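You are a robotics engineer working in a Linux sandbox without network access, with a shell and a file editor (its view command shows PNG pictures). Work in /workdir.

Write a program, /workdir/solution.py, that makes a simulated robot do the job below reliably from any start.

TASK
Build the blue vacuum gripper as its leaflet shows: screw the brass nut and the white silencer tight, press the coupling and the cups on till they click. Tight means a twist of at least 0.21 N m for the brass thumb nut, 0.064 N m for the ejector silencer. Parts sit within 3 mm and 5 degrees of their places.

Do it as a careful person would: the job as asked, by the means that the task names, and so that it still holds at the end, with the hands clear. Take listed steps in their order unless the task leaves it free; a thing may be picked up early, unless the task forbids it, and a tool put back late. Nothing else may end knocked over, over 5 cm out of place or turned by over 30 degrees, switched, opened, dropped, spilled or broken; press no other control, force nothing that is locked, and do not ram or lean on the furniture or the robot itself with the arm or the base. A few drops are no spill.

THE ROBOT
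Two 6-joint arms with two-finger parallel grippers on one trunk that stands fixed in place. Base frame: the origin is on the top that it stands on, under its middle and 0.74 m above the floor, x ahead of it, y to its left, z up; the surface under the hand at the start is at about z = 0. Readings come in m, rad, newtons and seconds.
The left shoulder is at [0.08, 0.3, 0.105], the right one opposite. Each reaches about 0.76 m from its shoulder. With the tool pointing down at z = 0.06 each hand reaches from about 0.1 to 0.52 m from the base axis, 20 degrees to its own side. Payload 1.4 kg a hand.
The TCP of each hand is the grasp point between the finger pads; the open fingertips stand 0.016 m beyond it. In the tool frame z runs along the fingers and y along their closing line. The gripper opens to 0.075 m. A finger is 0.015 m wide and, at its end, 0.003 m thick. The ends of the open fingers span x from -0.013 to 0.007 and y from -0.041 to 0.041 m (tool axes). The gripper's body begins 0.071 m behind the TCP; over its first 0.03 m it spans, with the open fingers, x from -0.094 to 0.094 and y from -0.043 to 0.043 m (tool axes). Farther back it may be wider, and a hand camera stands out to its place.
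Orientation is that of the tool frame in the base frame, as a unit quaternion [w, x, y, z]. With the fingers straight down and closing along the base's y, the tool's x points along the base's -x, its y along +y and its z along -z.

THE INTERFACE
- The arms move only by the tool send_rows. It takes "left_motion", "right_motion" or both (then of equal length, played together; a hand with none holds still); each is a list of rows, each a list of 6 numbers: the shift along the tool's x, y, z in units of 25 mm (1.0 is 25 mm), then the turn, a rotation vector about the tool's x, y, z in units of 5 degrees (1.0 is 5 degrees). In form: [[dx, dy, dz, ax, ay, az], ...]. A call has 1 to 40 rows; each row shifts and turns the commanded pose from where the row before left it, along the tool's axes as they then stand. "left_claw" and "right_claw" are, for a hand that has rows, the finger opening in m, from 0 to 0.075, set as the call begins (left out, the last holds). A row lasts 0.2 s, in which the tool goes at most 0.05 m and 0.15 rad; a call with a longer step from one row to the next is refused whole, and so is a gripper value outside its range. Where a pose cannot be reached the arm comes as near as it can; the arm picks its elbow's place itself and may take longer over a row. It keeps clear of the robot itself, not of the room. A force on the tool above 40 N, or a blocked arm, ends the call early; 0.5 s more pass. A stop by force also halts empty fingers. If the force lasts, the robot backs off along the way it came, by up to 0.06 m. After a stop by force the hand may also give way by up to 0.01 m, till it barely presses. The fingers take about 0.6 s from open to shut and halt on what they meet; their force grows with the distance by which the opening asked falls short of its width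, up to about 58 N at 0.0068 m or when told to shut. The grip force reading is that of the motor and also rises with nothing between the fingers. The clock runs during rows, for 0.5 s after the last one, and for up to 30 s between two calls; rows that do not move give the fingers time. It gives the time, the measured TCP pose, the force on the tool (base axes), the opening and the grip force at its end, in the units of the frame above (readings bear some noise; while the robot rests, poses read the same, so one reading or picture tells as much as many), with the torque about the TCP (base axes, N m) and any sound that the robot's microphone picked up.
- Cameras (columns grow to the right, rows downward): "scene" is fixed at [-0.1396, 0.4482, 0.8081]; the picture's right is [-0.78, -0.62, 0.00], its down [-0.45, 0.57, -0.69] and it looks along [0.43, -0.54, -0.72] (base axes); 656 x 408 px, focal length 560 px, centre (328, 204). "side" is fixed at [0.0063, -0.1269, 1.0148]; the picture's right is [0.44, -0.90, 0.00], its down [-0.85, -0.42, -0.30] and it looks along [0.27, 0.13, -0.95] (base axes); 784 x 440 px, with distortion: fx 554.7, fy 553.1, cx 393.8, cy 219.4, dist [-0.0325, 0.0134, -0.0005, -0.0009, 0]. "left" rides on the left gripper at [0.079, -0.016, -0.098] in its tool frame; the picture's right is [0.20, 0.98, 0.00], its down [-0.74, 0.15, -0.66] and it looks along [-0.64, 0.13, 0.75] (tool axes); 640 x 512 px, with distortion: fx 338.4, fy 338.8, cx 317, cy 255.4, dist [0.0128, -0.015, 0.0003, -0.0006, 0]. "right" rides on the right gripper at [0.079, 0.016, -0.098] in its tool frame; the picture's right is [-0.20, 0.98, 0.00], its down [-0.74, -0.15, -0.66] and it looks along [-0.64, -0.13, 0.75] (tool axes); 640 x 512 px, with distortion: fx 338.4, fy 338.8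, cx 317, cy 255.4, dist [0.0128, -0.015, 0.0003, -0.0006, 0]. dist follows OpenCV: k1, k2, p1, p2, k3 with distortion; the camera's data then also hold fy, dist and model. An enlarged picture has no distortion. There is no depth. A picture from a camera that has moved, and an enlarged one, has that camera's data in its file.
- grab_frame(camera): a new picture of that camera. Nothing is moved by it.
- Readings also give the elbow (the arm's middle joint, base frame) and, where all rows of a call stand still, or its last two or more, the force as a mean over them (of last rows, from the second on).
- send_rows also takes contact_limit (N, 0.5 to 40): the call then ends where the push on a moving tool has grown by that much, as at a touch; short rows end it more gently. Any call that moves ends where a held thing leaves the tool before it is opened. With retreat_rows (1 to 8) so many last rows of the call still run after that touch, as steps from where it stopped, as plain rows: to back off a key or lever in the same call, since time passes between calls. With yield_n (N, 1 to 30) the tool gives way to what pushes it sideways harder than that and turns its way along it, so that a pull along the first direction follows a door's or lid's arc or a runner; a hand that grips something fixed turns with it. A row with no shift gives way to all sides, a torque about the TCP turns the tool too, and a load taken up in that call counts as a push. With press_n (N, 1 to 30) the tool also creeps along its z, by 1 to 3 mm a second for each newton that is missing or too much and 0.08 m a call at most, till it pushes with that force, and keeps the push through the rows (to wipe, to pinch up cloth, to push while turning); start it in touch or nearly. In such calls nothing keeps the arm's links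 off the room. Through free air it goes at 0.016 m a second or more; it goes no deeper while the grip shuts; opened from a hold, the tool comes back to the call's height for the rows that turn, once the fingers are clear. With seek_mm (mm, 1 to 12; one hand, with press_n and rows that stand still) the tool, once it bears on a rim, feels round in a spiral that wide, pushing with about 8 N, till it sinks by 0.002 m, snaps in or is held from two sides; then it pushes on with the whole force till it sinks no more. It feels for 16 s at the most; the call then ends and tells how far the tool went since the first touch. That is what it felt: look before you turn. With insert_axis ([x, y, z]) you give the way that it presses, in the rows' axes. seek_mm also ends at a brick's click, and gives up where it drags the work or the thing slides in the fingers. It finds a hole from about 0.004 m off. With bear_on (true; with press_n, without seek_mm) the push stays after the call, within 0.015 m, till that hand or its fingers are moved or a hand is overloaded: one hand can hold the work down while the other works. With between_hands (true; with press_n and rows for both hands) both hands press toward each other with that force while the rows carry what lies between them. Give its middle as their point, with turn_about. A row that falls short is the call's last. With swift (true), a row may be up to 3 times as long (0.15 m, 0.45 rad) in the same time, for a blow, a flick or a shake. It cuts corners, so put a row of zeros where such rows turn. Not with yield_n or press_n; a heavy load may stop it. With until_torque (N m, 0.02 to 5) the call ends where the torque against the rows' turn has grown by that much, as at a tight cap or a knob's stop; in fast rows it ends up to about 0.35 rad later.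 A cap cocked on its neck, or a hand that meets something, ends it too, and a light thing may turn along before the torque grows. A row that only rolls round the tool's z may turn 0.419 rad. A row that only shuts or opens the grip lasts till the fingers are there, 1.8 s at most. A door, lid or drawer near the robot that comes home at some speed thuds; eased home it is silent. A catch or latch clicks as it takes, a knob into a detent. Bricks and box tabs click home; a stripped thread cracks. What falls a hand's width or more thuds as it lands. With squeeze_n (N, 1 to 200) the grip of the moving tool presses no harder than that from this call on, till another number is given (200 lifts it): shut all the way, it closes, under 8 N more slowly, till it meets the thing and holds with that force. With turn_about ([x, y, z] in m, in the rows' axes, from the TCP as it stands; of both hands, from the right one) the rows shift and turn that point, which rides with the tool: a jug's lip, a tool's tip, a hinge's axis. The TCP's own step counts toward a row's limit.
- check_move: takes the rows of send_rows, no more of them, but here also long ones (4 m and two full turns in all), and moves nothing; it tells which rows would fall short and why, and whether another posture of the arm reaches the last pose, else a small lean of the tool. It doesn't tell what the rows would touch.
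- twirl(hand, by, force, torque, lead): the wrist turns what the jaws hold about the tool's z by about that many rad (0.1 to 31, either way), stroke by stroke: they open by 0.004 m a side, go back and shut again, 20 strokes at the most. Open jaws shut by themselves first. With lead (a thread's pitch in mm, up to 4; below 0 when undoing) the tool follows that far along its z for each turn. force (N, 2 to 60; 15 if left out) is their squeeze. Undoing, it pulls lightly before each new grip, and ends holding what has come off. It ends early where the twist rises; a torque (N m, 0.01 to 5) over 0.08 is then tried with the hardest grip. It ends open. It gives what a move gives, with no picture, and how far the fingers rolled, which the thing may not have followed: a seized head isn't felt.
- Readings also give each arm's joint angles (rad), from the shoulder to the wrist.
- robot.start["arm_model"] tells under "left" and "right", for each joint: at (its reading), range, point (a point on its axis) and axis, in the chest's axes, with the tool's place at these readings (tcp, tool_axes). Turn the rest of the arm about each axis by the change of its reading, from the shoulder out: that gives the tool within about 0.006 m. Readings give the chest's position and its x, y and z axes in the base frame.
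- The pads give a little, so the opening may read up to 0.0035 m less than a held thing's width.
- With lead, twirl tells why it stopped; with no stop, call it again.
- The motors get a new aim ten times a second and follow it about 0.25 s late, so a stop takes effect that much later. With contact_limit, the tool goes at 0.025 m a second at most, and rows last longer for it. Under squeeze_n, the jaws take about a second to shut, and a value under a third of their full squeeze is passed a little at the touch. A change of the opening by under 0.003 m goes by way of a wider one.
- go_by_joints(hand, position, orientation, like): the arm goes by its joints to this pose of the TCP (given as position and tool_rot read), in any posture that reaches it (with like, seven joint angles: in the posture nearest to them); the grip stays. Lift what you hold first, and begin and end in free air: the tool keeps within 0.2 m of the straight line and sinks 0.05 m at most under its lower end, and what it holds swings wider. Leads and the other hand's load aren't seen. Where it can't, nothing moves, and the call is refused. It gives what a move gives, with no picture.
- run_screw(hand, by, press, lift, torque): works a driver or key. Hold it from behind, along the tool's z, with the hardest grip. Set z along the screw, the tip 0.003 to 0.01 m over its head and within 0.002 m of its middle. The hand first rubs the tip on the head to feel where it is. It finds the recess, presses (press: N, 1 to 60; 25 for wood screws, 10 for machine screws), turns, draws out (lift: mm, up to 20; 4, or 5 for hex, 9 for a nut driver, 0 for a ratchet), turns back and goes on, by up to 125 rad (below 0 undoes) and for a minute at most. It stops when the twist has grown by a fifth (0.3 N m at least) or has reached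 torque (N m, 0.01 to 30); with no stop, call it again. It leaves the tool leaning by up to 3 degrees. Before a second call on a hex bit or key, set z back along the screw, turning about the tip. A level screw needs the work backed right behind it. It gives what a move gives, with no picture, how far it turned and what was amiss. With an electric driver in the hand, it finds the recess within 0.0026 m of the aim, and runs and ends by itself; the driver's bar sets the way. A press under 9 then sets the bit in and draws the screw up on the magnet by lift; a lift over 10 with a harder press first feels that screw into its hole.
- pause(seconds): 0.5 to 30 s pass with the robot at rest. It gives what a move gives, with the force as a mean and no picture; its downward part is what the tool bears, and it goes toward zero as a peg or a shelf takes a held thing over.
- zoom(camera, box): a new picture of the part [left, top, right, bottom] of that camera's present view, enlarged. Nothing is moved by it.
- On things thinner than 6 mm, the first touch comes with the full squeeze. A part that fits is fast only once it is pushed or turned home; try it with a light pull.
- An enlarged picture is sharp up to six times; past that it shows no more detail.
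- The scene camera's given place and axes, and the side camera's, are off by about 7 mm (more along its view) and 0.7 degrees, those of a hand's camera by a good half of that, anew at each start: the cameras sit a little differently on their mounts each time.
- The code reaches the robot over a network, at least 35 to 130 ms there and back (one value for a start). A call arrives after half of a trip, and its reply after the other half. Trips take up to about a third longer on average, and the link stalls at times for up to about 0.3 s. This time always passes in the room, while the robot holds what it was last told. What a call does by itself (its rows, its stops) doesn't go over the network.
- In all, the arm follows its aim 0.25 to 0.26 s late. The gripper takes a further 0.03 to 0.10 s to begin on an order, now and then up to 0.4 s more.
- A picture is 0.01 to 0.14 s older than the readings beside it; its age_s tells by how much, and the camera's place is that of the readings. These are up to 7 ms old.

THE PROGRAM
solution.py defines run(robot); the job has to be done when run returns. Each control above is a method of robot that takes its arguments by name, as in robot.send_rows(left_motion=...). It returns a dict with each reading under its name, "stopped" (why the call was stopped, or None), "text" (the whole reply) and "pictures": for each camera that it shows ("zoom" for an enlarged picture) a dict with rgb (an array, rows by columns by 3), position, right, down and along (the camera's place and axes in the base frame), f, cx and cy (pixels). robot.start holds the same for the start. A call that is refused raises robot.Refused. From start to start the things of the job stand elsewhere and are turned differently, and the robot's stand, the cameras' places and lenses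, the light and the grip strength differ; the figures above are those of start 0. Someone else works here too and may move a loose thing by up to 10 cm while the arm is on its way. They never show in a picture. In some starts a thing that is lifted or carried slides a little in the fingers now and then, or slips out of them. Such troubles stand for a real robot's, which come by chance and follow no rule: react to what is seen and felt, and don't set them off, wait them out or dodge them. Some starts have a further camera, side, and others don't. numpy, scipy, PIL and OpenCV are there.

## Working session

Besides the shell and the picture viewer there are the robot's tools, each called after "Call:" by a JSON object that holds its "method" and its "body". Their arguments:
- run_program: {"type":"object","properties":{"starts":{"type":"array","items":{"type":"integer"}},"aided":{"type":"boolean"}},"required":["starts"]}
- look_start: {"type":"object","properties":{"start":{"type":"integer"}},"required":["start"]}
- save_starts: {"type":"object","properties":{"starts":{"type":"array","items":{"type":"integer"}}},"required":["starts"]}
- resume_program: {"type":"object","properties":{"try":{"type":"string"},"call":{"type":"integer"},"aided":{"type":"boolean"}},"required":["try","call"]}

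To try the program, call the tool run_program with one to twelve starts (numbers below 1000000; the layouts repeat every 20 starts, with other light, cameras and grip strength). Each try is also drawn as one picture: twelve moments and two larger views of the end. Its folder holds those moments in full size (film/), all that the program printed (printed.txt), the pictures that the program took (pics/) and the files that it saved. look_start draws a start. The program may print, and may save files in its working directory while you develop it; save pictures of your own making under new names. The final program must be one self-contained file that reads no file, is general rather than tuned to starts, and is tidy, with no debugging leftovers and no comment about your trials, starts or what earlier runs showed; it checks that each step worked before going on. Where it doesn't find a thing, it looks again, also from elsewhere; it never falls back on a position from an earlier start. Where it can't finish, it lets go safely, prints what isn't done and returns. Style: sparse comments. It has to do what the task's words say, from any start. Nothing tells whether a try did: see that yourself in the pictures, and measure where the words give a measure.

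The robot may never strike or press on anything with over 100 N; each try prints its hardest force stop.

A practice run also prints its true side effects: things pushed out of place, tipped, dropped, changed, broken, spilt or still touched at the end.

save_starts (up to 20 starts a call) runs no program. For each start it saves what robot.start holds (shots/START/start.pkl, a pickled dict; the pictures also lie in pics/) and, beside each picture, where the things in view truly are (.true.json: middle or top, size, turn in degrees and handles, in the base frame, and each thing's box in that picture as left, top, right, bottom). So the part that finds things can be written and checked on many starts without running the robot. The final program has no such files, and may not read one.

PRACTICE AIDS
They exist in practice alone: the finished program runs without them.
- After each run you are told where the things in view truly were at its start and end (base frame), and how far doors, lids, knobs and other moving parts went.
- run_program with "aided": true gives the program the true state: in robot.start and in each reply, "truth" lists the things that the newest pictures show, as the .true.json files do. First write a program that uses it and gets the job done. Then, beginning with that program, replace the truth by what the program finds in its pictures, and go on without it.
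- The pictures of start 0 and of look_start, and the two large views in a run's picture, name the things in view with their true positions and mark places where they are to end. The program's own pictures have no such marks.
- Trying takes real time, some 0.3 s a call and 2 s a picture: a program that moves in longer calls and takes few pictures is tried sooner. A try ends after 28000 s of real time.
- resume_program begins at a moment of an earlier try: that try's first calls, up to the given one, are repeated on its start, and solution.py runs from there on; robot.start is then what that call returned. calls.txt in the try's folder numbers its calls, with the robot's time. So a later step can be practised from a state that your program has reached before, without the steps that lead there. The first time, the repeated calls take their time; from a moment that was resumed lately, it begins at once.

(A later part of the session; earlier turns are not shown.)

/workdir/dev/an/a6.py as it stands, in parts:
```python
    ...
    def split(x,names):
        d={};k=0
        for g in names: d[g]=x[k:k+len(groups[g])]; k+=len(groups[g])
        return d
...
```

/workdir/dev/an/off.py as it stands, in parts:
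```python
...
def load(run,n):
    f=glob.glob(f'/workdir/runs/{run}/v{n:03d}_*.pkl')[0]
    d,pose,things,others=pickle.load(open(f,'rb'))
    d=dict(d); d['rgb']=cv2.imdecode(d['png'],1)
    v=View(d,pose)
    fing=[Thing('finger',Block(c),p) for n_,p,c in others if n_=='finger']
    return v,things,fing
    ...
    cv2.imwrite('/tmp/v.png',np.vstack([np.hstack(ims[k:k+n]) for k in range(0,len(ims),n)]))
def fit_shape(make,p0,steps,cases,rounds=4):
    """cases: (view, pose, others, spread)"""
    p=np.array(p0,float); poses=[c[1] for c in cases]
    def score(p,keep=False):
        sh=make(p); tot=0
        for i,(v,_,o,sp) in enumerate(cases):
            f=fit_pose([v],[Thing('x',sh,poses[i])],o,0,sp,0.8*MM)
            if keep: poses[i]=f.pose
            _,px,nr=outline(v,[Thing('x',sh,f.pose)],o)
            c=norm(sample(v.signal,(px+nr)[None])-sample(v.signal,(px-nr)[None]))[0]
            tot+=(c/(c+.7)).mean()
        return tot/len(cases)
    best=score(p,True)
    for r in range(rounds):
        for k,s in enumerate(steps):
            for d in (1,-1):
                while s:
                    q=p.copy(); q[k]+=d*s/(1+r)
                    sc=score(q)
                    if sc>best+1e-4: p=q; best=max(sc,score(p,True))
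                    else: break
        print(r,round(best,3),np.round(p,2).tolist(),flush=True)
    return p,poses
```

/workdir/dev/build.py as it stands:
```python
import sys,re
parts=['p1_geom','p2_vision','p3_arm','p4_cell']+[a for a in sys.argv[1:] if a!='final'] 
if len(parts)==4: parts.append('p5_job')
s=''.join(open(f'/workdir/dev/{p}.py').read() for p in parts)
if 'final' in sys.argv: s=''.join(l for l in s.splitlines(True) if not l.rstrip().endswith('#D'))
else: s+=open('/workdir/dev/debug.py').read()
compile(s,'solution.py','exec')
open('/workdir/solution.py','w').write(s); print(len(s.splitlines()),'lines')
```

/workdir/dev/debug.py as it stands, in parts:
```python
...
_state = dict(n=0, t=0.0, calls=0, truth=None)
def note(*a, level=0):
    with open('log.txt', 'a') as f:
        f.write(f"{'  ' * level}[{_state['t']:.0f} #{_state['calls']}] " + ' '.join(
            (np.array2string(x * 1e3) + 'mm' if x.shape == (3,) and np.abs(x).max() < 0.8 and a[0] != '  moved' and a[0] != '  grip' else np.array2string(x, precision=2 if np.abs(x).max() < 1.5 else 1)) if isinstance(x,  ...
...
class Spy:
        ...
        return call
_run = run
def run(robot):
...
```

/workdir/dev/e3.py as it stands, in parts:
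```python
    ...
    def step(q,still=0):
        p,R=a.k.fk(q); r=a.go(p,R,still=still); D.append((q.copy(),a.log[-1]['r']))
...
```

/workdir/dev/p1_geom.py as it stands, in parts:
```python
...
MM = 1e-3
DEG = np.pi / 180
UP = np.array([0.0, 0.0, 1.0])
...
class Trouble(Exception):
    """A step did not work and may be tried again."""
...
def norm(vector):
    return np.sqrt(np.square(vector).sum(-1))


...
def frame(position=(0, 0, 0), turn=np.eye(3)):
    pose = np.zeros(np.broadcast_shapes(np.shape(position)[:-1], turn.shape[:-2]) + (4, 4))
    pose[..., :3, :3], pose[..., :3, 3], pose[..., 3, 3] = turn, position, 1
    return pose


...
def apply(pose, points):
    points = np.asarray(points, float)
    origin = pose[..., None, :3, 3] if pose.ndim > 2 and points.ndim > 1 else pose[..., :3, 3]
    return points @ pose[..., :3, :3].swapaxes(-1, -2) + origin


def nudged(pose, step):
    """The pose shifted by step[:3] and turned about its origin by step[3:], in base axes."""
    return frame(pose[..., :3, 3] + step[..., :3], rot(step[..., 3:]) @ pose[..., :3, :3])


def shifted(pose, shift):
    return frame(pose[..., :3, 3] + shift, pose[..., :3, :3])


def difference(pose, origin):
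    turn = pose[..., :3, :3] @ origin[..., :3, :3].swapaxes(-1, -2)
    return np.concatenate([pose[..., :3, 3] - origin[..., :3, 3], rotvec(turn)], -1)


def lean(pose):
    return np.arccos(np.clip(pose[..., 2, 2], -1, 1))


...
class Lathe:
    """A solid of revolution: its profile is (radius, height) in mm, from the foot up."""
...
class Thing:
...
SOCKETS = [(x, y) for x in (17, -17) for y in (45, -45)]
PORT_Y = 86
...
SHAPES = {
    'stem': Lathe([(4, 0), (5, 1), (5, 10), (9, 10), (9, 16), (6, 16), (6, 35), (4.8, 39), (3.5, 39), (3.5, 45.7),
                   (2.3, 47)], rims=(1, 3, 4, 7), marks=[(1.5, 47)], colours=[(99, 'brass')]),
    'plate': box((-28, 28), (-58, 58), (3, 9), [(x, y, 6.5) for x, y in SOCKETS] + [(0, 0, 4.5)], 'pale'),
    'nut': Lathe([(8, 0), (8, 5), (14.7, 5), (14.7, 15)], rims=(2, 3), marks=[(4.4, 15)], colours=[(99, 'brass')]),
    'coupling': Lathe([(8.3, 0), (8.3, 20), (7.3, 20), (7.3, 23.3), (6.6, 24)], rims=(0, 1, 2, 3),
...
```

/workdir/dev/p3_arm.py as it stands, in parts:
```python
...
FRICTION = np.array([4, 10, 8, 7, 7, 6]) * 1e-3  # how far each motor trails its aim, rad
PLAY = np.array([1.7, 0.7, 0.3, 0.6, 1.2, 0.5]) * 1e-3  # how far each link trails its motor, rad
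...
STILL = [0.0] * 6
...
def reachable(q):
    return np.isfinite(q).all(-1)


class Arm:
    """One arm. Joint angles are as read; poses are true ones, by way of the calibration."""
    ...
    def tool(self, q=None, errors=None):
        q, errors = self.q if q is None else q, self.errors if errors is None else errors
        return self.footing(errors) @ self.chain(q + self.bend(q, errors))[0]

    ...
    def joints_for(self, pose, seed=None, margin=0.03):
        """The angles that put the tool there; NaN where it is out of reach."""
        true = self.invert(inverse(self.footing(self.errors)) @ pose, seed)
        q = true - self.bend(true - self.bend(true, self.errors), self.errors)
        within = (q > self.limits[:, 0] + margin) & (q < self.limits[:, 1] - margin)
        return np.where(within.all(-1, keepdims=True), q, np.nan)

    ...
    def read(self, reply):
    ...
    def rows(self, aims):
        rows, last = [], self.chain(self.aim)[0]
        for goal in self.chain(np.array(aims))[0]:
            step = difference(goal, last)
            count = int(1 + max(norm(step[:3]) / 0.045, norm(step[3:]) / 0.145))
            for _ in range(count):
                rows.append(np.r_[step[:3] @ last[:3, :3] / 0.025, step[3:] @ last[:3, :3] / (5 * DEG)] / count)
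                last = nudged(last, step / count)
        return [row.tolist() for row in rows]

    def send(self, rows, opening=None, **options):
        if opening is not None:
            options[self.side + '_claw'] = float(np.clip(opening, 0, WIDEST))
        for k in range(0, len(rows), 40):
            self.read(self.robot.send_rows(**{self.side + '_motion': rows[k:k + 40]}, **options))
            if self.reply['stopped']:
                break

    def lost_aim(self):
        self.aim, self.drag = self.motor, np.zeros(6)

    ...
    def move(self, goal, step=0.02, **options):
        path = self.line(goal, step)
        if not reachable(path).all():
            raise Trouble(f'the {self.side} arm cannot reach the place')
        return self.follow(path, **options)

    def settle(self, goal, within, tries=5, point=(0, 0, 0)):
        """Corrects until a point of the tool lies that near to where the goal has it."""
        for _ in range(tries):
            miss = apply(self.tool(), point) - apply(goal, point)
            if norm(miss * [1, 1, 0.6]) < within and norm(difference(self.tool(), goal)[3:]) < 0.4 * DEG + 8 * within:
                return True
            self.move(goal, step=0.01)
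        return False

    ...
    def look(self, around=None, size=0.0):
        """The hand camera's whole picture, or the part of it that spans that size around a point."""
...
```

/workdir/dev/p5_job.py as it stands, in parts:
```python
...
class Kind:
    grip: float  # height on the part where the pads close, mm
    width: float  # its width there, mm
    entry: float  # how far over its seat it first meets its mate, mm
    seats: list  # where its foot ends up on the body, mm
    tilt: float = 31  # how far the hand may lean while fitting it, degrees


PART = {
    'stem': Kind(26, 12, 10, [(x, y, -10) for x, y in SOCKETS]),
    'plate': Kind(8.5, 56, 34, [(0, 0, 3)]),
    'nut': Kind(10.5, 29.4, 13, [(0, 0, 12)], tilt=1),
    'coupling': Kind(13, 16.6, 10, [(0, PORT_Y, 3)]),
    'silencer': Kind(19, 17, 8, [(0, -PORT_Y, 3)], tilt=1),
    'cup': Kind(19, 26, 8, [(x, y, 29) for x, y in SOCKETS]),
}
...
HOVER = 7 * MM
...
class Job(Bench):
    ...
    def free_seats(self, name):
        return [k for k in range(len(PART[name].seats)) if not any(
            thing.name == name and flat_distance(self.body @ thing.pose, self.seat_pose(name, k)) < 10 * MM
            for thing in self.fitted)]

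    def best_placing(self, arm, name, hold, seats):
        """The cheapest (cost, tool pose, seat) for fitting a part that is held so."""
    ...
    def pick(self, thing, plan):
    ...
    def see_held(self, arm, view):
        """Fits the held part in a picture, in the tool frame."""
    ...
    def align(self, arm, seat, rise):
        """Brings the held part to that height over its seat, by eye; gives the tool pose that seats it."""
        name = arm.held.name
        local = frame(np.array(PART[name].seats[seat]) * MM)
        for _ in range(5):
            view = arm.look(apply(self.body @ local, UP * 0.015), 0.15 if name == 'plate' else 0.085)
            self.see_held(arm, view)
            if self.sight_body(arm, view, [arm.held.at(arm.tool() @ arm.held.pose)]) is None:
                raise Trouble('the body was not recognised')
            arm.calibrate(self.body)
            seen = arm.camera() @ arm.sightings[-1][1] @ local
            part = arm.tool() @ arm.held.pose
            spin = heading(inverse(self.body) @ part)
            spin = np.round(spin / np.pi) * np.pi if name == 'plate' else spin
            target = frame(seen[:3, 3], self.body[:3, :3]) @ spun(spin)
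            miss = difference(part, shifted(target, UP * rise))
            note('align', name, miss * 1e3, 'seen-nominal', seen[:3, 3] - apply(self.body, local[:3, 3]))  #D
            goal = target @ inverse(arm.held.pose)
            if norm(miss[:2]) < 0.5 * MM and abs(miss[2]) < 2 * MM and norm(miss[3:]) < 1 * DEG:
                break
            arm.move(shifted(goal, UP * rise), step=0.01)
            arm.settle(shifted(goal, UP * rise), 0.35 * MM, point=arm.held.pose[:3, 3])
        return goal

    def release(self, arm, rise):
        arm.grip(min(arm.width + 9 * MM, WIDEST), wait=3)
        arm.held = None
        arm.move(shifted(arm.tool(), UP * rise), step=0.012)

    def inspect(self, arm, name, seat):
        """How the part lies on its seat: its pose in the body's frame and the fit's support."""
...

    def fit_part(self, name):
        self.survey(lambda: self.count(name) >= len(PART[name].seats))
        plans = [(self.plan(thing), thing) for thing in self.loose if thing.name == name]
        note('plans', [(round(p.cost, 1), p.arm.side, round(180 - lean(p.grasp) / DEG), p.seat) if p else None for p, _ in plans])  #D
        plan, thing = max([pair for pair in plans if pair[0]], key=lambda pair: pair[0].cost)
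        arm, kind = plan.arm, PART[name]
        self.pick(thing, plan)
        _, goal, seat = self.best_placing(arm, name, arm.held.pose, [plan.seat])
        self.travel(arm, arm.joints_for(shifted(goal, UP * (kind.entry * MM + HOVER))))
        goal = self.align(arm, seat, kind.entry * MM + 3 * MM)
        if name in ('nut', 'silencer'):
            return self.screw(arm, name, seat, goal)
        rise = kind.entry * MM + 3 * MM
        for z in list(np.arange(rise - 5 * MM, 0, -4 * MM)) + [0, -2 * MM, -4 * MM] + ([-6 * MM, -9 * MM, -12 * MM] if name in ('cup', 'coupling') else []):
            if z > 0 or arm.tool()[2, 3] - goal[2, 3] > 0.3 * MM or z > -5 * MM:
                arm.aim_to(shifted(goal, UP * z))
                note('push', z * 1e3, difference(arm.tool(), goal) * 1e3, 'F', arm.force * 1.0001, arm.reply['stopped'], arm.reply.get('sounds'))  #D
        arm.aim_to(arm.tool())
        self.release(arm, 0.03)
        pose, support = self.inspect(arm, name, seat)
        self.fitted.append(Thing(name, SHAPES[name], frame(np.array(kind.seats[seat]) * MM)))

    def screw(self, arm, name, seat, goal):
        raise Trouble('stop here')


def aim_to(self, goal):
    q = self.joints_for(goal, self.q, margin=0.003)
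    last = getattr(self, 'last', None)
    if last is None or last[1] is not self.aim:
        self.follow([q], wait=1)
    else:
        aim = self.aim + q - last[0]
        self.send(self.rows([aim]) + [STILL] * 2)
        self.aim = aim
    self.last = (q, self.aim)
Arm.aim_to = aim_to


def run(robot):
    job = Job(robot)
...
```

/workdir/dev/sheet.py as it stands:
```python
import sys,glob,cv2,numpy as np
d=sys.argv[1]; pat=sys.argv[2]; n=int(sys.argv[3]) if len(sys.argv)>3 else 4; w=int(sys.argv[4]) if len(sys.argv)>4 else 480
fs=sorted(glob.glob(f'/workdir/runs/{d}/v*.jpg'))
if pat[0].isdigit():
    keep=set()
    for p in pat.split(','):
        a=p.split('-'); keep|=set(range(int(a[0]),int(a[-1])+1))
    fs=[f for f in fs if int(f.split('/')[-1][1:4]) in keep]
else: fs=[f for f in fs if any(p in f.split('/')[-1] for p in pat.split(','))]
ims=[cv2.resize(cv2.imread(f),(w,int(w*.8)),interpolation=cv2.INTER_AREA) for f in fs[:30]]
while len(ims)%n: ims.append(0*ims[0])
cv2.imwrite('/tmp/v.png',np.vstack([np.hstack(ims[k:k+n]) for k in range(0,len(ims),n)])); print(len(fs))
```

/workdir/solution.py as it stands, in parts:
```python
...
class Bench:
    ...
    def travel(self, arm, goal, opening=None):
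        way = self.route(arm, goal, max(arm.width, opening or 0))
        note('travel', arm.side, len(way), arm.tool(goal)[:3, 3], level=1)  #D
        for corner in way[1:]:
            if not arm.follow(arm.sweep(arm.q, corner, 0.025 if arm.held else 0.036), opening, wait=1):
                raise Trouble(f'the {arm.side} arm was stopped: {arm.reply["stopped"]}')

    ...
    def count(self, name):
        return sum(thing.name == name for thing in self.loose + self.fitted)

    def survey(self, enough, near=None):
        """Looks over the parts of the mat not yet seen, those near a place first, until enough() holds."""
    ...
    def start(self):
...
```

View /tmp/v.png

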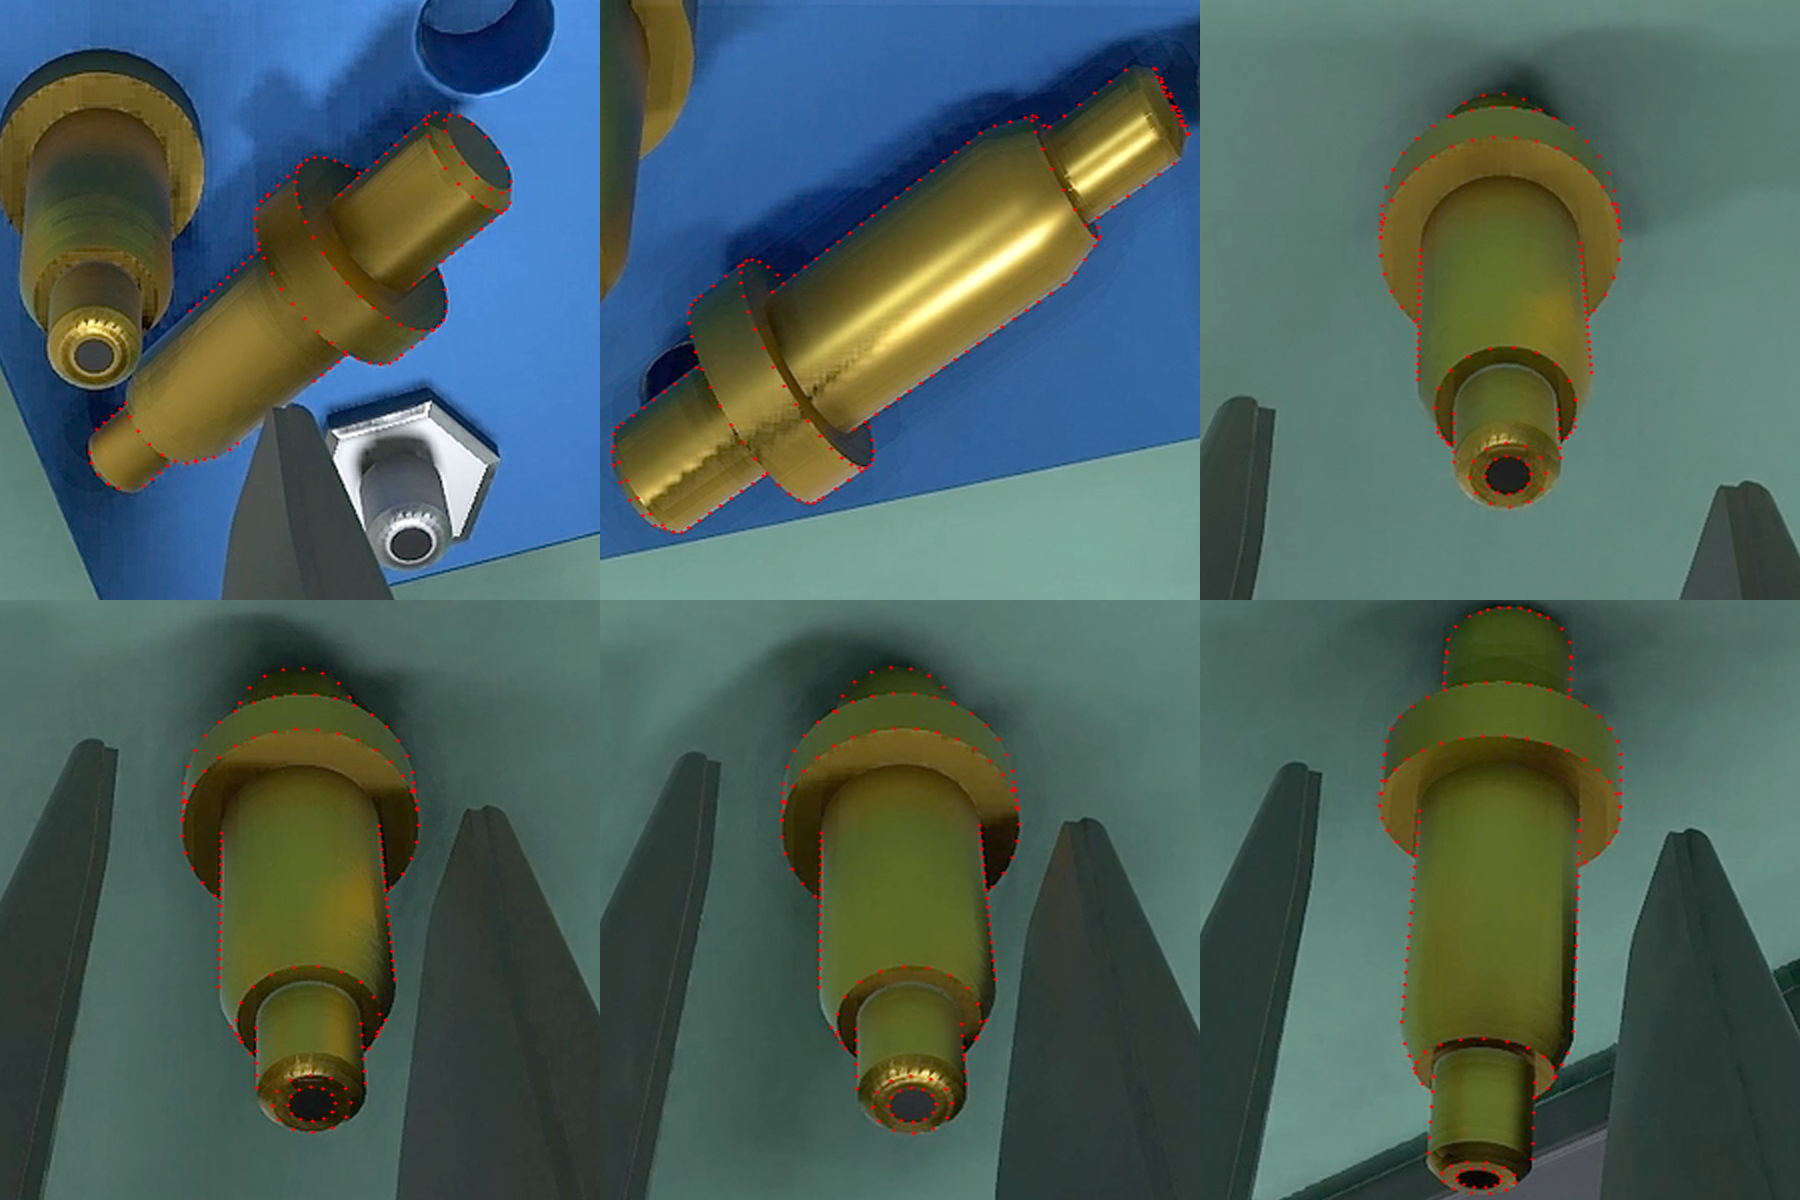

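```bash
cd /workdir; head -c 600 runs/013_start0/calls.txt; python - <<'E'
import re
def sub(f,a,b):
    s=open(f).read(); assert a in s,(f,a); open(f,'w').write(s.replace(a,b))
sub('dev/p1_geom.py',"""Lathe([(4, 0), (5, 1), (5, 10), (9, 10), (9, 16), (6, 16), (6, 35), (4.8, 39), (3.5, 39), (3.5, 45.7),
                   (2.3, 47)], rims=(1, 3, 4, 7)""","""Lathe([(4, 0), (5, 1), (5, 12), (9, 12), (9, 17), (6, 17), (6, 35.5), (4.8, 39), (3.5, 39), (3.5, 46),
                   (2.5, 47)], rims=(1, 3, 4, 7)""")
s=open('dev/debug.py').read()
s=s[:s.index('_run = run')]+'''class _P(_pickle.Pickler):
    def persistent_id(s, o):
        if isinstance(o, Spy): return ('robot',)
        if isinstance(o, type) and globals().get(o.__name__) is o and o.__module__ == Job.__module__: return ('class', o.__name__)
        for k, v in SHAPES.items():
            if o is v: return ('shape', k)
        if isinstance(o, np.ndarray) and o.size > 400000: return ('none',)
def mark(job, tag):
    with open(f"ck_{_state['calls']}_{tag}.pkl", 'wb') as f: _P(f).dump(job)
    note('MARK', tag)
def _load(data, robot):
    import io
    class U(_pickle.Unpickler):
        def persistent_load(s, p):
            return robot if p[0] == 'robot' else globals()[p[1]] if p[0] == 'class' else SHAPES[p[1]] if p[0] == 'shape' else None
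    return U(io.BytesIO(data)).load()
Arm.__hash__ = lambda s: id(s) >> 4
_run = run
_RESUME = None
def run(robot):
    t = _time.process_time()
    try:
        if _RESUME:
            import base64, zlib
            _state['calls'] = _RESUME[0]
            resumed(_load(zlib.decompress(base64.b85decode(_RESUME[1])), Spy(robot)))
        else: _run(Spy(robot))
    except Exception:
        import traceback; note(traceback.format_exc()); print(traceback.format_exc()[-500:])
    note('cpu', _time.process_time() - t)
'''
open('dev/debug.py','w').write(s)
open('dev/build.py','w').write('''import sys,re,glob,base64,zlib
args=sys.argv[1:]
parts=['p1_geom','p2_vision','p3_arm','p4_cell','p5_job']
s=''.join(open(f'/workdir/dev/{p}.py').read() for p in parts+[a for a in args if a!='final' and ':' not in a])
if 'final' in args: s=''.join(l for l in s.splitlines(True) if not l.rstrip().endswith('#D'))
else: s+=open('/workdir/dev/debug.py').read()
for a in args:
    if ':' in a:
        run,n=a.split(':'); f=glob.glob(f'/workdir/runs/{run}/ck_{n}_*.pkl')[0]
        s+=f'_RESUME = ({n}, {base64.b85encode(zlib.compress(open(f,"rb").read()))!r})\\n'
compile(s,'solution.py','exec')
open('/workdir/solution.py','w').write(s); print(len(s.splitlines()),'lines',len(s))
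''')
s=open('dev/p5_job.py').read()
a=s.index('    def fit_part(self, name):')
s=s[:a]+'''    def fit_part(self, name):
        mark(self, name)  #D
        self.survey(lambda: self.count(name) >= len(PART[name].seats))
        plans = [(self.plan(thing), thing) for thing in self.loose if thing.name == name]
        note('plans', [(round(p.cost, 1), p.arm.side, round(180 - lean(p.grasp) / DEG), p.seat) if p else None for p, _ in plans])  #D
        plan, thing = max([pair for pair in plans if pair[0]], key=lambda pair: pair[0].cost)
        arm, kind = plan.arm, PART[name]
        self.pick(thing, plan)
        _, goal, seat = self.best_placing(arm, name, arm.held.pose, [plan.seat])
        self.travel(arm, arm.joints_for(shifted(goal, UP * (kind.entry * MM + HOVER))))
        goal = self.align(arm, seat, kind.entry * MM + 3 * MM)
        self.now = (arm, name, seat, goal)
        mark(self, 'aligned')  #D
        self.mate(arm, name, seat, goal)

    def mate(self, arm, name, seat, goal):
        kind = PART[name]
        if name in ('nut', 'silencer'):
            return self.screw(arm, name, seat, goal)
        axis = (-UP @ arm.tool()[:3, :3]).tolist()
        arm.send([STILL] * 5, press_n=kind.push, seek_mm=4, insert_axis=axis)
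        note('seek', difference(arm.tool(), goal) * 1e3, 'F', arm.force * 1.0001, arm.reply['stopped'])  #D
        arm.lost_aim()
        self.see_held(arm, arm.look(apply(arm.tool(), arm.held.middle), 2 * arm.held.shape.reach + 0.02))
        self.release(arm, 0.03)
        pose, support = self.inspect(arm, name, seat)
        self.fitted.append(Thing(name, SHAPES[name], frame(np.array(kind.seats[seat]) * MM)))

    def screw(self, arm, name, seat, goal):
        raise Trouble('stop here')


def run(robot):
    job = Job(robot)
    job.start()
    want = dict(stem=4, cup=4, plate=1, nut=1, coupling=1, silencer=1, rack=1)
    print(job.survey(lambda: all(job.count(k) >= n for k, n in want.items())))
    resumed(job)


def resumed(job):
    for name in ['stem', 'plate', 'nut', 'coupling', 'silencer', 'cup']:
        while job.free_seats(name):
            job.fit_part(name)
'''
s=s.replace("""    tilt: float = 31 ""","""    push: float = 8  # how hard it is pressed home, N
    tilt: float = 31 """)
s=s.replace("Kind(26, 12, 10, [(x, y, -10) for x, y in SOCKETS])","Kind(30, 12, 12, [(x, y, -12) for x, y in SOCKETS])")
s=s.replace("(x, y, 29) for x, y in SOCKETS])","(x, y, 27) for x, y in SOCKETS], 20)").replace("[(0, PORT_Y, 3)])","[(0, PORT_Y, 3)], 20)")
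s=s.replace("""        for _ in range(5):
            view = arm.look(apply(self.body @ local""","""        for attempt in range(3):
            view = arm.look(apply(self.body @ local""")
s=s.replace("""if norm(miss[:2]) < 0.5 * MM and abs(miss[2]) < 2 * MM and norm(miss[3:]) < 1 * DEG:
                break
            arm.move(shifted(goal, UP * rise), step=0.01)
            arm.settle(shifted(goal, UP * rise), 0.35 * MM, point=arm.held.pose[:3, 3])""","""if norm(miss[:2]) < 0.9 * MM and abs(miss[2]) < 2 * MM and norm(miss[3:]) < 1 * DEG or attempt == 2:
                break
            arm.settle(shifted(goal, UP * rise), 0.6 * MM, point=arm.held.pose[:3, 3])""")
open('dev/p5_job.py','w').write(s)
sub('dev/p3_arm.py',"""    def settle(self, goal, within, tries=5, point=(0, 0, 0)):""",'''    def ease(self, goal, count=10):
        """Goes to a pose near by, with a fading tremor that keeps the joints from sticking short of it."""
        q = self.joints_for(goal, self.q, margin=0.003)
        if not reachable(q):
            raise Trouble(f'the {self.side} arm cannot reach the place')
        middle = self.aim - self.drag * (FRICTION + PLAY)
        aims = middle + np.outer(np.minimum(np.arange(1, count + 2) / 4, 1), q - self.q)
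        aims[:-1] += np.outer(np.linspace(2.1, 0.5, count) * (-1) ** np.arange(count), FRICTION * [1, 1, -1, 1, 1, 1])
        self.send(self.rows(aims))
        self.aim, self.drag = aims[-1], np.zeros(6)
        if self.reply['stopped']:
            self.lost_aim()
        note('  eased', difference(self.tool(), goal) * 1e3, 'F', self.force, 'e', (self.aim - self.motor) * 1e3, self.reply['stopped'], level=1)  #D

    def settle(self, goal, within, tries=3, point=(0, 0, 0)):''')
sub('dev/p3_arm.py',"""            self.move(goal, step=0.01)
        return False""","""            self.ease(goal)
        return False""")
sub('dev/p3_arm.py',"""                rows.append(np.r_[step[:3] @ last[:3, :3] / 0.025, step[3:] @ last[:3, :3] / (5 * DEG)] / count)
                last = nudged(last, step / count)
        return [row.tolist() for row in rows]""","""                rows.append(np.r_[step[:3] @ last[:3, :3] / 0.025, step[3:] @ last[:3, :3] / (5 * DEG)] / count)
                last = nudged(last, step / count)
        return [row.tolist() for row in rows]""")
E
sed -i 's/^def fit_shape/def ck(run,n):\n    return _load(open(glob.glob(f"\/workdir\/runs\/{run}\/ck_{n}_*.pkl")[0],"rb").read(),None)\ndef fit_shape/' dev/an/off.py; python dev/build.py
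```

```text
1 1.9 s send_rows
2 3.5 s send_rows
3 5.1 s send_rows
4 6.6 s send_rows
5 8.2 s send_rows
6 9.8 s send_rows
7 11.4 s send_rows
8 13.0 s send_rows
9 14.5 s send_rows
10 16.1 s send_rows
11 17.6 s send_rows
12 19.2 s send_rows
13 20.8 s send_rows
14 22.3 s send_rows
15 23.9 s send_rows
16 26.2 s send_rows
17 28.6 s send_rows
18 31.0 s send_rows
19 33.4 s send_rows
20 35.7 s send_rows
21 38.1 s send_rows
22 40.4 s send_rows
23 42.8 s send_rows
24 45.2 s send_rows
25 47.5 s send_rows
26 49.9 s send_rows
27 52.3 s send_rows
28 54.6 s send_rows
29 57.0 s send_rows
30 61.0 s send_rows
31 65.0 s send_1525 lines 76662
```

Call:
{"method": "run_program", "body": {"starts": [1,0]}}

```text
start 1: the program ran to its end; ended at 410 s after 166 calls; force stops 0; side effects: clamp plate is still touched; picture: runs/014_start1/film.png
truly, at the start (base frame, m): cup stem middle [0.205, -0.112, 0.024], turned 174.0 degrees; cup stem middle [0.436, -0.037, 0.024], turned -81.0 degrees; cup stem middle [0.208, -0.061, 0.024], turned 56.0 degrees; cup stem middle [0.257, -0.055, 0.024], turned 90.0 degrees; clamp plate middle [0.379, -0.27, 0.005], turned 1.0 degrees; brass thumb nut middle [0.339, -0.192, 0.008], turned -87.0 degrees; ejector silencer middle [0.127, 0.049, 0.015], turned 127.0 degrees; hose coupling middle [0.449, 0.016, 0.012], turned -44.0 degrees; suction cup middle [0.199, 0.045, 0.012], turned -56.0 degrees; suction cup middle [0.315, 0.243, 0.012], turned 94.0 degrees; suction cup middle [0.346, -0.342, 0.012], turned -74.0 degrees; suction cup middle [0.307, 0.076, 0.012], turned -100.0 degrees; blue pump head middle [0.36, 0.32, 0.013], turned -90.0 degrees; inlet filter middle [0.465, 0.33, 0.02], turned -90.0 degrees; valve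 plate middle [0.36, 0.408, 0.005], turned -90.0 degrees; pump diaphragm middle [0.468, 0.405, 0.007], turned -90.0 degrees
truly, at the end (base frame, m): cup stem middle [0.357, -0.099, 0.056], turned 129.0 degrees; cup stem middle [0.323, -0.1, 0.056], turned -169.0 degrees; cup stem middle [0.356, -0.009, 0.056], turned -33.0 degrees; cup stem middle [0.322, -0.01, 0.056], turned 150.0 degrees; clamp plate middle [0.344, -0.053, 0.093], turned 90.0 degrees; brass thumb nut middle [0.339, -0.192, 0.008], turned -87.0 degrees; ejector silencer middle [0.127, 0.049, 0.015], turned 127.0 degrees; hose coupling middle [0.449, 0.016, 0.012], turned -44.0 degrees; suction cup middle [0.199, 0.045, 0.012], turned -56.0 degrees; suction cup middle [0.315, 0.243, 0.012], turned 94.0 degrees; suction cup middle [0.346, -0.342, 0.012], turned -74.0 degrees; suction cup middle [0.307, 0.076, 0.012], turned -100.0 degrees; gripper body middle [0.339, -0.055, 0.035], turned -89.0 degrees; black thumb nut middle [0.235, 0.408, 0.008], turned -90.0 degrees; stem rack middle [0.38, 0.135, 0.009], turned -90.0 degrees; black thumb nut middle [0.235, 0.465, 0.008], turned -90.0 degrees
True
 File "solution.py", line 1522, in run
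    else: _run(Spy(robot))
          ~~~~^^^^^^^^^^^^
  File "solution.py", line 1453, in run
    resumed(job)
    ~~~~~~~^^^^^
  File "solution.py", line 1459, in resumed
    job.fit_part(name)
    ~~~~~~~~~~~~^^^^^^
  File "solution.py", line 1426, in fit_part
    goal = self.align(arm, seat, kind.entry * MM + 3 * MM)
  File "solution.py", line 1383, in align
    raise Trouble('the body was not recognised')
<run_path>.Trouble: the body was not recognised

start 0: the program ran to its end; ended at 416 s after 163 calls; force stops 1, the hardest at 40 N; side effects: none; picture: runs/014_start0/film.png
truly, at the start (base frame, m): cup stem middle [0.329, 0.22, 0.024], turned -32.0 degrees; cup stem middle [0.233, 0.092, 0.024], turned 35.0 degrees; cup stem middle [0.248, 0.187, 0.024], turned -68.0 degrees; cup stem middle [0.238, 0.01, 0.024], turned 177.0 degrees; clamp plate middle [0.411, -0.278, 0.005], turned -31.0 degrees; brass thumb nut middle [0.128, 0.021, 0.008], turned 23.0 degrees; ejector silencer middle [0.252, -0.095, 0.015], turned -82.0 degrees; hose coupling middle [0.294, -0.238, 0.012], turned 178.0 degrees; suction cup middle [0.437, -0.023, 0.012], turned 27.0 degrees; suction cup middle [0.463, -0.087, 0.012], turned 170.0 degrees; suction cup middle [0.154, -0.104, 0.012], turned 117.0 degrees; suction cup middle [0.466, -0.143, 0.012], turned -65.0 degrees; blue pump head middle [0.36, 0.32, 0.013], turned -90.0 degrees; inlet filter middle [0.465, 0.33, 0.02], turned -90.0 degrees; valve plate middle [0.36, 0.408, 0.005], turned -90.0 degrees; pump diaphragm middle [0.468, 0.405, 0.007], turned -90.0 degrees
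truly, at the end (base frame, m): cup stem middle [0.323, -0.01, 0.056], turned 31.0 degrees; cup stem middle [0.309, -0.077, 0.052], turned 25.0 degrees; cup stem middle [0.357, -0.1, 0.056], turned -68.0 degrees; cup stem middle [0.357, -0.01, 0.056], turned -63.0 degrees; clamp plate middle [0.411, -0.278, 0.005], turned -31.0 degrees; brass thumb nut middle [0.128, 0.021, 0.008], turned 23.0 degrees; ejector silencer middle [0.252, -0.095, 0.015], turned -82.0 degrees; hose coupling middle [0.294, -0.238, 0.012], turned 178.0 degrees; suction cup middle [0.437, -0.023, 0.012], turned 27.0 degrees; suction cup middle [0.463, -0.087, 0.012], turned 170.0 degrees; suction cup middle [0.154, -0.104, 0.012], turned 117.0 degrees; suction cup middle [0.466, -0.143, 0.012], turned -65.0 degrees; gripper body middle [0.34, -0.055, 0.035], turned -90.0 degrees; green lens middle [0.17, -0.455, 0.028], turned -90.0 degrees; stem rack middle [0.38, 0.135, 0.009], turned -90.0 degrees; vacuum gripper leaflet middle [0.613, -0.078, 0.133], turned -90.0 degrees
True
522, in run
    else: _run(Spy(robot))
          ~~~~^^^^^^^^^^^^
  File "solution.py", line 1453, in run
    resumed(job)
    ~~~~~~~^^^^^
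  File "solution.py", line 1459, in resumed
    job.fit_part(name)
    ~~~~~~~~~~~~^^^^^^
  File "solution.py", line 1421, in fit_part
    plan, thing = max([pair for pair in plans if pair[0]], key=lambda pair: pair[0].cost)
                  ~~~^^^^^^^^^^^^^^^^^^^^^^^^^^^^^^^^^^^^^^^^^^^^^^^^^^^^^^^^^^^^^^^^^^^^
ValueError: max() iterable argument is empty
```

```bash
cd /workdir; for s in 0 1; do grep 'seek\|FITTED\|align\|plans\|MARK' runs/014_start$s/log.txt | cut -c1-150; grep seek_mm runs/014_start$s/texts.txt | sed 's/.*} //' | cut -c1-420; done; grep eased runs/014_start0/log.txt | head -20
```

```text
[124 #42] MARK stem
[124 #42] plans [(np.float64(3.0), 'right', 0, 3), (np.float64(3.5), 'left', 0, 2), (np.float64(3.5), 'left', 0, 2), (np.float64(3.2), 'right', 0, 3)]
[167 #60] align stem [  0.6   1.4   4.8   9.7 -11.1  -0.1] seen-nominal [-0.3 -0.3  0.3]mm
[176 #64] align stem [-1.1 -0.2 -1.5  4.9 -3.  -0. ] seen-nominal [0.2 0.1 0.2]mm
[185 #68] align stem [ 0.1  0.8  0.5  1.3 -4.8 -0. ] seen-nominal [-0.1  0.2  0.2]mm
[185 #68] MARK aligned
[204 #69] seek [ -0.5  -2.   -1.1 -30.7  -6.5  -4.1] F [0.4 1.5 9.3] None
[207 #73] FITTED stem 2 0.93 [  0.5  -0.4  -0.4   3.7 -16.1   0.1]
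[207 #73] MARK stem
[207 #73] plans [(np.float64(3.8), 'left', 0, 0), (np.float64(3.8), 'left', 0, 0), (np.float64(3.8), 'left', 0, 0)]
[255 #91] align stem [  3.   -3.   15.9 -13.5 -22.2   0.1] seen-nominal [-0.2  0.7 -1. ]mm
[264 #95] align stem [-0.5  0.8 -2.7 -0.3  3.8 -0. ] seen-nominal [-0.2  0.3 -0.2]mm
[270 #98] align stem [-1.1  0.3  0.2 -1.  -2.   0. ] seen-nominal [ 0.   0.3 -0.4]mm
[270 #98] MARK aligned
[277 #99] seek [ -0.4  -1.8   1.  -11.7  -0.1  -2.4] F [ 1.6 -0.6  7.5] stopped in row 5 (left hand): it sank and bears again, or is held from two sid
[280 #103] FITTED stem 0 0.96 [ -0.2   0.4   1.  -16.8  -2.8  -0. ]
[280 #103] MARK stem
[280 #103] plans [(np.float64(5.2), 'left', 20, 3), (np.float64(5.2), 'left', 20, 3)]
[315 #118] align stem [  2.7   3.6   9.5 -14.1  -5.6   0.1] seen-nominal [ 0.1 -1.4  0.3]mm
[324 #122] align stem [-1.5 -2.6 -1.9 -0.2  0.1  0. ] seen-nominal [ 0.6 -0.5  0.1]mm
[332 #126] align stem [-0.  -1.  -1.1 -5.6  1.6  0. ] seen-nominal [ 0.6 -0.4 -0.3]mm
[332 #126] MARK aligned
[350 #127] seek [  -0.5   -1.    10.7 -110.6  -68.3   10.2] F [-0.1  0.1  9.6] None
[353 #131] FITTED stem 3 0.13 [-0.  -0.5  0.6  4.7  1.2  0. ]
[353 #131] MARK stem
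[353 #131] plans [(np.float64(5.2), 'left', 20, 1)]
[388 #150] align stem [ 0.2 -1.4 -1.8 -5.  -6.7  0. ] seen-nominal [-0.1  0.3  0.3]mm
[397 #154] align stem [-0.9 -0.7 -2.4  0.4  2.9 -0. ] seen-nominal [0.3 0.2 0.2]mm
[406 #158] align stem [-1.  -0.8  0.8 -3.3  1.7  0. ] seen-nominal [0.2 0.3 0.5]mm
[406 #158] MARK aligned
[414 #159] seek [  0.3   0.6  -1.9 -15.  -19.6   0.8] F [ 1.3 -1.6  7.7] stopped in row 5 (left hand): it sank and bears again, or is held from two si
[416 #163] FITTED stem 1 0.98 [  0.3   0.   -0.2  -0.7 -12.7  -0. ]
[416 #163] MARK plate
[416 #163] plans [None]
    plan, thing = max([pair for pair in plans if pair[0]], key=lambda pair: pair[0].cost)
left joints allow a turn about the tool's z of: [3.665, -0.524] | the left tool went since the first touch: [-0.0002, -0.0005, -0.0001]
left joints allow a turn about the tool's z of: [3.84, -0.175] | the left tool went since the first touch: [0.0016, -0.0011, -0.0123] | stopped in row 5 (left hand): it sank and bears again, or is held from two sides; the commanded pose is now the measured one
left joints allow a turn about the tool's z of: [1.92, -2.094] | the left tool went since the first touch: [0.0001, -0.0006, -0.0004]
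left joints allow a turn about the tool's z of: [2.443, -1.745] | the left tool went since the first touch: [0.0022, -0.0004, -0.0131] | stops so far: 1, the hardest at 40 N | stopped in row 5 (left hand): it sank and bears again, or is held from two sides; the commanded pose is now the measured one
[63 #27] MARK stem
[63 #27] plans [(np.float64(3.0), 'right', 0, 3), (np.float64(3.5), 'right', 0, 3), (np.float64(3.0), 'right', 0, 3), (np.float64(3.0), 'right', 0, 3)
[113 #46] align stem [-3.1 -1.2  2.  -4.8  2.8  0.1] seen-nominal [ 0.2 -0.2  0.7]mm
[122 #50] align stem [ 0.38 -1.34 -1.06  0.55  0.45 -0.  ] seen-nominal [-0.3  0.4  0.4]mm
[131 #54] align stem [-0.2  1.2 -0.7  2.9 -0.  -0. ] seen-nominal [ 0.2 -0.2  0.6]mm
[131 #54] MARK aligned
[150 #55] seek [ 0.2  0.7 -1.5  0.4  2.2 -5.1] F [0.2 0.2 9.3] None
[152 #59] FITTED stem 3 0.84 [ 0.1  0.4 -0.4 -0.8 -1.6 -0. ]
[152 #59] MARK stem
[152 #59] plans [(np.float64(3.0), 'right', 0, 1), (np.float64(3.0), 'right', 0, 1), (np.float64(3.0), 'right', 0, 1)]
[190 #78] align stem [ 4.7  3.7  5.5  1.5  2.7 -0. ] seen-nominal [-0.9 -0.5 -0.4]mm
[199 #82] align stem [-0.1 -0.2 -5.  -2.1 11.5  0. ] seen-nominal [-1.  -0.3  0.5]mm
[205 #85] align stem [-0.3 -0.8  0.8  1.6 -7.8 -0. ] seen-nominal [-0.5  0.1  0.3]mm
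[205 #85] MARK aligned
[225 #86] seek [ 1.6 -0.3 -1.2 14.  -4.3 -5.8] F [-0.   0.   9.2] None
[228 #90] FITTED stem 1 0.86 [ 0.69  0.13 -0.53  1.38 -1.48  0.01]
[228 #90] MARK stem
[228 #90] plans [(np.float64(3.1), 'right', 0, 2), (np.float64(3.1), 'right', 0, 2)]
[266 #109] align stem [-0.2  2.1  3.8 -3.7  2.1  0. ] seen-nominal [ 0.7  0.  -0.1]mm
[276 #113] align stem [ 0.4  0.6 -1.2  2.5  3.1 -0. ] seen-nominal [0.2 0.  0.4]mm
[276 #113] MARK aligned
[295 #114] seek [  0.4  -0.3  -1.3  -4.7   0.8 -10.4] F [-1.2  0.4  9.2] None
[298 #118] FITTED stem 2 0.47 [  0.5   1.    0.1 -13.8  14.6  -0.1]
[298 #118] MARK stem
[298 #118] plans [(np.float64(3.3), 'right', 0, 0)]
[332 #136] align stem [ 1.   1.7  6.4 -4.6  1.3  0. ] seen-nominal [-1.4  0.9 -1.3]mm
[341 #140] align stem [-0.9 -1.2 -2.8 -8.9  0.5  0.1] seen-nominal [-1.2  0.6 -0.3]mm
[349 #144] align stem [-1.1 -0.3 -2.3  1.1  6.6  0. ] seen-nominal [-0.9  0.9 -0.3]mm
[349 #144] MARK aligned
[368 #145] seek [-0.2  1.2 -1.2 17.  13.9 -7.1] F [ 0.2 -1.6  9.3] None
[371 #149] FITTED stem 0 0.42 [ 1.   0.   0.9 -6.8  9.3  0.2]
[371 #149] MARK plate
[371 #149] plans [(np.float64(6.0), 'right', 0, 0)]
    goal = self.align(arm, seat, kind.entry * MM + 3 * MM)
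  File "solution.py", line 1383, in align
right joints allow a turn about the tool's z of: [2.269, -1.92] | the right tool went since the first touch: [0.0006, -0.0001, -0.0002]
right joints allow a turn about the tool's z of: [1.92, -2.269] | the right tool went since the first touch: [0.0004, -0.0001, -0.0001]
right joints allow a turn about the tool's z of: [2.967, -1.047] | the right tool went since the first touch: [0.0004, -0.0001, -0.0002]
right joints allow a turn about the tool's z of: [0.698, -3.491] | the right tool went since the first touch: [0.0004, -0.0001, -0.0001]
  [143 #47]   eased [ 1.7  1.2 -0.8 -3.3 -0.  -3.2] F [-0.9  0.9 -1.3] e [-2.4  4.1 -9.2  2.4 -1.7  1. ] None
  [145 #48]   eased [ 1.5 -0.3 -0.8 -3.5  1.8  4.7] F [1.2 0.  0.6] e [ 0.3 -2.8 -3.7  3.   2.1 -1. ] None
  [148 #49]   eased [ 0.2 -0.1  0.6  2.6  2.8  2.9] F [ 0.9 -1.   0.8] e [-0.2 -6.3  2.6 -3.2  0.4 -4.4] None
  [152 #51]   eased [ 0.  -0.1 -1.9  0.6  1.4 -7.1] F [-600.  200. -300.]mm e [-1.6 -6.8  4.2 -1.2  0.1  1.3] None
  [155 #52]   eased [-1.2  0.1 -1.2  2.4  1.1 -1.1] F [ 2.2 -0.7 -0.1] e [-3.4 -5.7 -2.8  2.9 -1.9  0.6] None
  [158 #53]   eased [-0.4  0.1 -0.1 -2.  -2.3  0.9] F [-1.3  0.  -0.1] e [-2.6 -1.9 -7.8  6.8 -0.5  0.5] None
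  [170 #61]   eased [ 1.4 -0.5  2.5 -0.5 -2.9  1. ] F [ 4.4 -4.3  0.5] e [-0.8 -5.4  6.  -1.7 -2.4  0.9] None
  [173 #62]   eased [-0.5 -0.  -1.1  2.6  4.9  3.4] F [-2.2  1.1 -1.1] e [-1.2 -8.8  6.7 -4.5 -1.1 -2.8] None
  [176 #63]   eased [-0.2 -0.3 -1.5  1.7  2.3 -2.8] F [ 500. -400. -200.]mm e [ -2.1 -12.6   6.6  -3.4  -0.7  -0.9] None
  [179 #65]   eased [-0.4 -0.8 -0.2  0.3  0.8 -1.6] F [ 200. -300. -200.]mm e [ -3.4 -11.5   3.7  -1.   -1.4   0.5] None
  [182 #66]   eased [0.6 0.5 0.8 2.2 1.5 2.8] F [ 0.8 -0.9  0.3] e [ -1.7 -14.   10.8  -8.3  -2.   -0.6] None
  [185 #67]   eased [ 0.1  0.1  1.  -0.8 -1.8  2.9] F [-2.   0.8 -0.6] e [ -1.6 -11.1  10.4  -8.8  -2.6  -3.4] None
  [227 #78]   eased [  1.3   1.1  -0.6   6.3 -14.6  -0.8] F [ 2.2 -3.   0.5] e [ -4.4 -49.8 -33.1  57.2 -17.9  -9.4] None
  [230 #79]   eased [-1.7  0.7 -0.1  1.1  0.  -4. ] F [-0.2  0.5 -1.3] e [ -7.8 -44.7 -41.3  59.4 -18.5  -8.7] None
  [233 #80]   eased [-0.2  0.1  1.4 -3.2  0.2  1.5] F [ 0.5 -2.   0.2] e [ -6.9 -40.8 -41.2  57.9 -16.6  -9.4] None
  [237 #82]   eased [ 1.3 -0.4 -1.7  0.9  2.8 -1.3] F [-200. -300. -400.]mm e [ -4.2 -48.4 -21.6  51.3 -14.8  -5.3] None
  [239 #83]   eased [-0.   0.8 -2.9  6.7  1.4  1.5] F [ 1.1 -1.7 -0.3] e [ -3.9 -54.5 -25.5  54.8 -17.2  -6.5] None
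  [242 #84]   eased [-0.04 -0.27 -0.38  1.27  0.13  0.5 ] F [ 1.  -0.8 -1. ] e [ -4.6 -56.7 -24.   54.3 -17.8  -7.7] None
  [258 #92]   eased [  3.7  -2.1   3.8 -10.2  -9.2   3.2] F [-500. -400.    0.]mm e [-14.1 -25.  -44.1  60.9 -22.9 -10.3] None
  [261 #93]   eased [ 1.  -0.1 -2.4  2.3  4.7  2.8] F [-1.2  0.7  0. ] e [-12.5 -34.  -39.1  59.8 -21.8 -11.4] None
```

```bash
cd /workdir; ls runs/014_start1/v*.jpg | tail -8 | tr '\n' ' '; tail -45 runs/014_start1/log.txt | grep -v 'File\|\^\|^    ' | cut -c1-150 | head -24; n=$(ls runs/014_start1/v*.jpg | wc -l); python dev/sheet.py 014_start1 $((n-5))-$n 3 640; grep -n 'stops so far' runs/014_start0/texts.txt | head -2 | cut -c1-500
```

```text
runs/014_start1/v064_body.jpg runs/014_start1/v065_fitted.jpg runs/014_start1/v066_observe.jpg runs/014_start1/v067_part.jpg runs/014_start1/v068_part.jpg runs/014_start1/v069_held.jpg runs/014_start1/v070_held.jpg runs/014_start1/v071_body.jpg   [371 #149] travel right 3 [ 381.1 -274.9   35.4]mm
  [374 #150]   moved 3 [ -1.9  -0.2  -7.6 -14.    8.    3.2] F [ 0.1  0.5 -0.5] M [ 0.03 -0.05 -0.06] w 69.6 None
  [376 #151]   moved 9 [11.3  3.1  1.6  2.2  1.5 -1.4] F [4.5 0.7 1.1] M [-0.04  0.06 -0.03] w 69.6 None
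[376 #152] observe right 309 ['rac0', 'pla0', 'cup0', 'nut0', 'cou0', 'cup0', 'sil0', 'cup0', 'cup0']
[376 #153] part plate 0.92 204 [ 378.1 -269.     1.7]mm [-2.3  6.   1.7 -6.   3.8 10.7] axis [3.8 6. ]
  [388 #154]   eased [-0.5  0.2 -2.3  3.1 -2.   2.8] F [ 1.1 -0.4 -0.8] e [-14.5 -49.2 -26.1  77.6 -10.9 -12.3] None
  [389 #155]   moved 2 [  2.4  -0.2   3.5   2.1 -12.    0.8] F [-0.1  0.1  1.9] M [ 0.02  0.06 -0.01] w 69.6 None
  [392 #156]   eased [-0.1  1.7 -1.6 -1.  -0.  -1.2] F [1.8 0.4 0.9] e [-19.4 -44.3 -22.8  81.6 -11.5 -16.6] None
  [395 #157]   eased [-0.7 -0.  -0.3 -0.8  6.1  4.9] F [-2.3  0.5 -0.6] e [-20.2 -47.6 -20.2  76.1 -11.9 -12.6] None
  [398 #158]   eased [-0.1 -0.3 -1.6 -0.9  2.1 -1.2] F [2.3 1.  1.1] e [-19.6 -51.3 -21.8  79.3 -12.6 -13.1] None
[398 #159] part plate 0.93 218 [ 378.3 -269.9    1.8]mm [ 0.1 -0.9  0.1 -0.6  0.2 -2.6] axis [4.  6.6]
[398 #159] in tool [-0.4 -0.5 -1.5  1.3 -0.   1. ]
  [401 #160]   grip 0 25 w 56 24.7 F [1.39 0.41 0.06]
  [402 #161]   moved 3 [-3.1 -0.  -3.3  0.3  8.1  2.4] F [ 1.4 -0.1 -2.7] M [ 0.03 -0.04 -0.03] w 56 None
[402 #162] held plate 0.82 183 [ 0.3  0.3 16.4]mm [-0.1   0.32  0.16  0.98  0.77  0.28] axis [1.15 0.98]
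  [402 #162] travel right 4 [341.3 -54.6 105.6]mm
  [404 #163]   moved 2 [-3.9  1.6  0.8  1.8  0.5  5.9] F [ 1.  -0.2 -3. ] M [ 0.03 -0.08  0.01] w 56 None
  [408 #164]   moved 18 [-1.1 -4.2  3.1  9.9 -6.5  0.7] F [-3.1 -2.9 -3.6] M [ 0.   -0.05 -0.03] w 56 None
  [410 #165]   moved 1 [ 3.8  1.2  1.6 -2.9  0.5  1.4] F [-0.2 -0.5 -0.9] M [-0.01  0.05 -0.03] w 56 None
[410 #166] held plate 0.79 176 [ 0.2  0.3 16.5]mm [-0.01  0.03  0.09 -0.86  0.98  0.24] axis [0.18 0.12]
[410 #166] body right 0 0 [0. 0. 0. 0. 0. 0.]
[410 #166] Traceback (most recent call last):
<run_path>.Trouble: the body was not recognised

6
129:#129 send_rows {'left_motion': 3, 'squeeze_n': 200, 'left_claw': 0.019700000000000002} left joints allow a turn about the tool's z of: [1.92, -2.094] | stops so far: 1, the hardest at 40 N | stopped in row 2 (left hand): the force on the tool passed its limit at 40 N (the readings are from after the stop); the commanded pose is now the measured one
130:#130 send_rows {'left_motion': 3} left joints allow a turn about the tool's z of: [1.92, -2.094] | stops so far: 1, the hardest at 40 N
```

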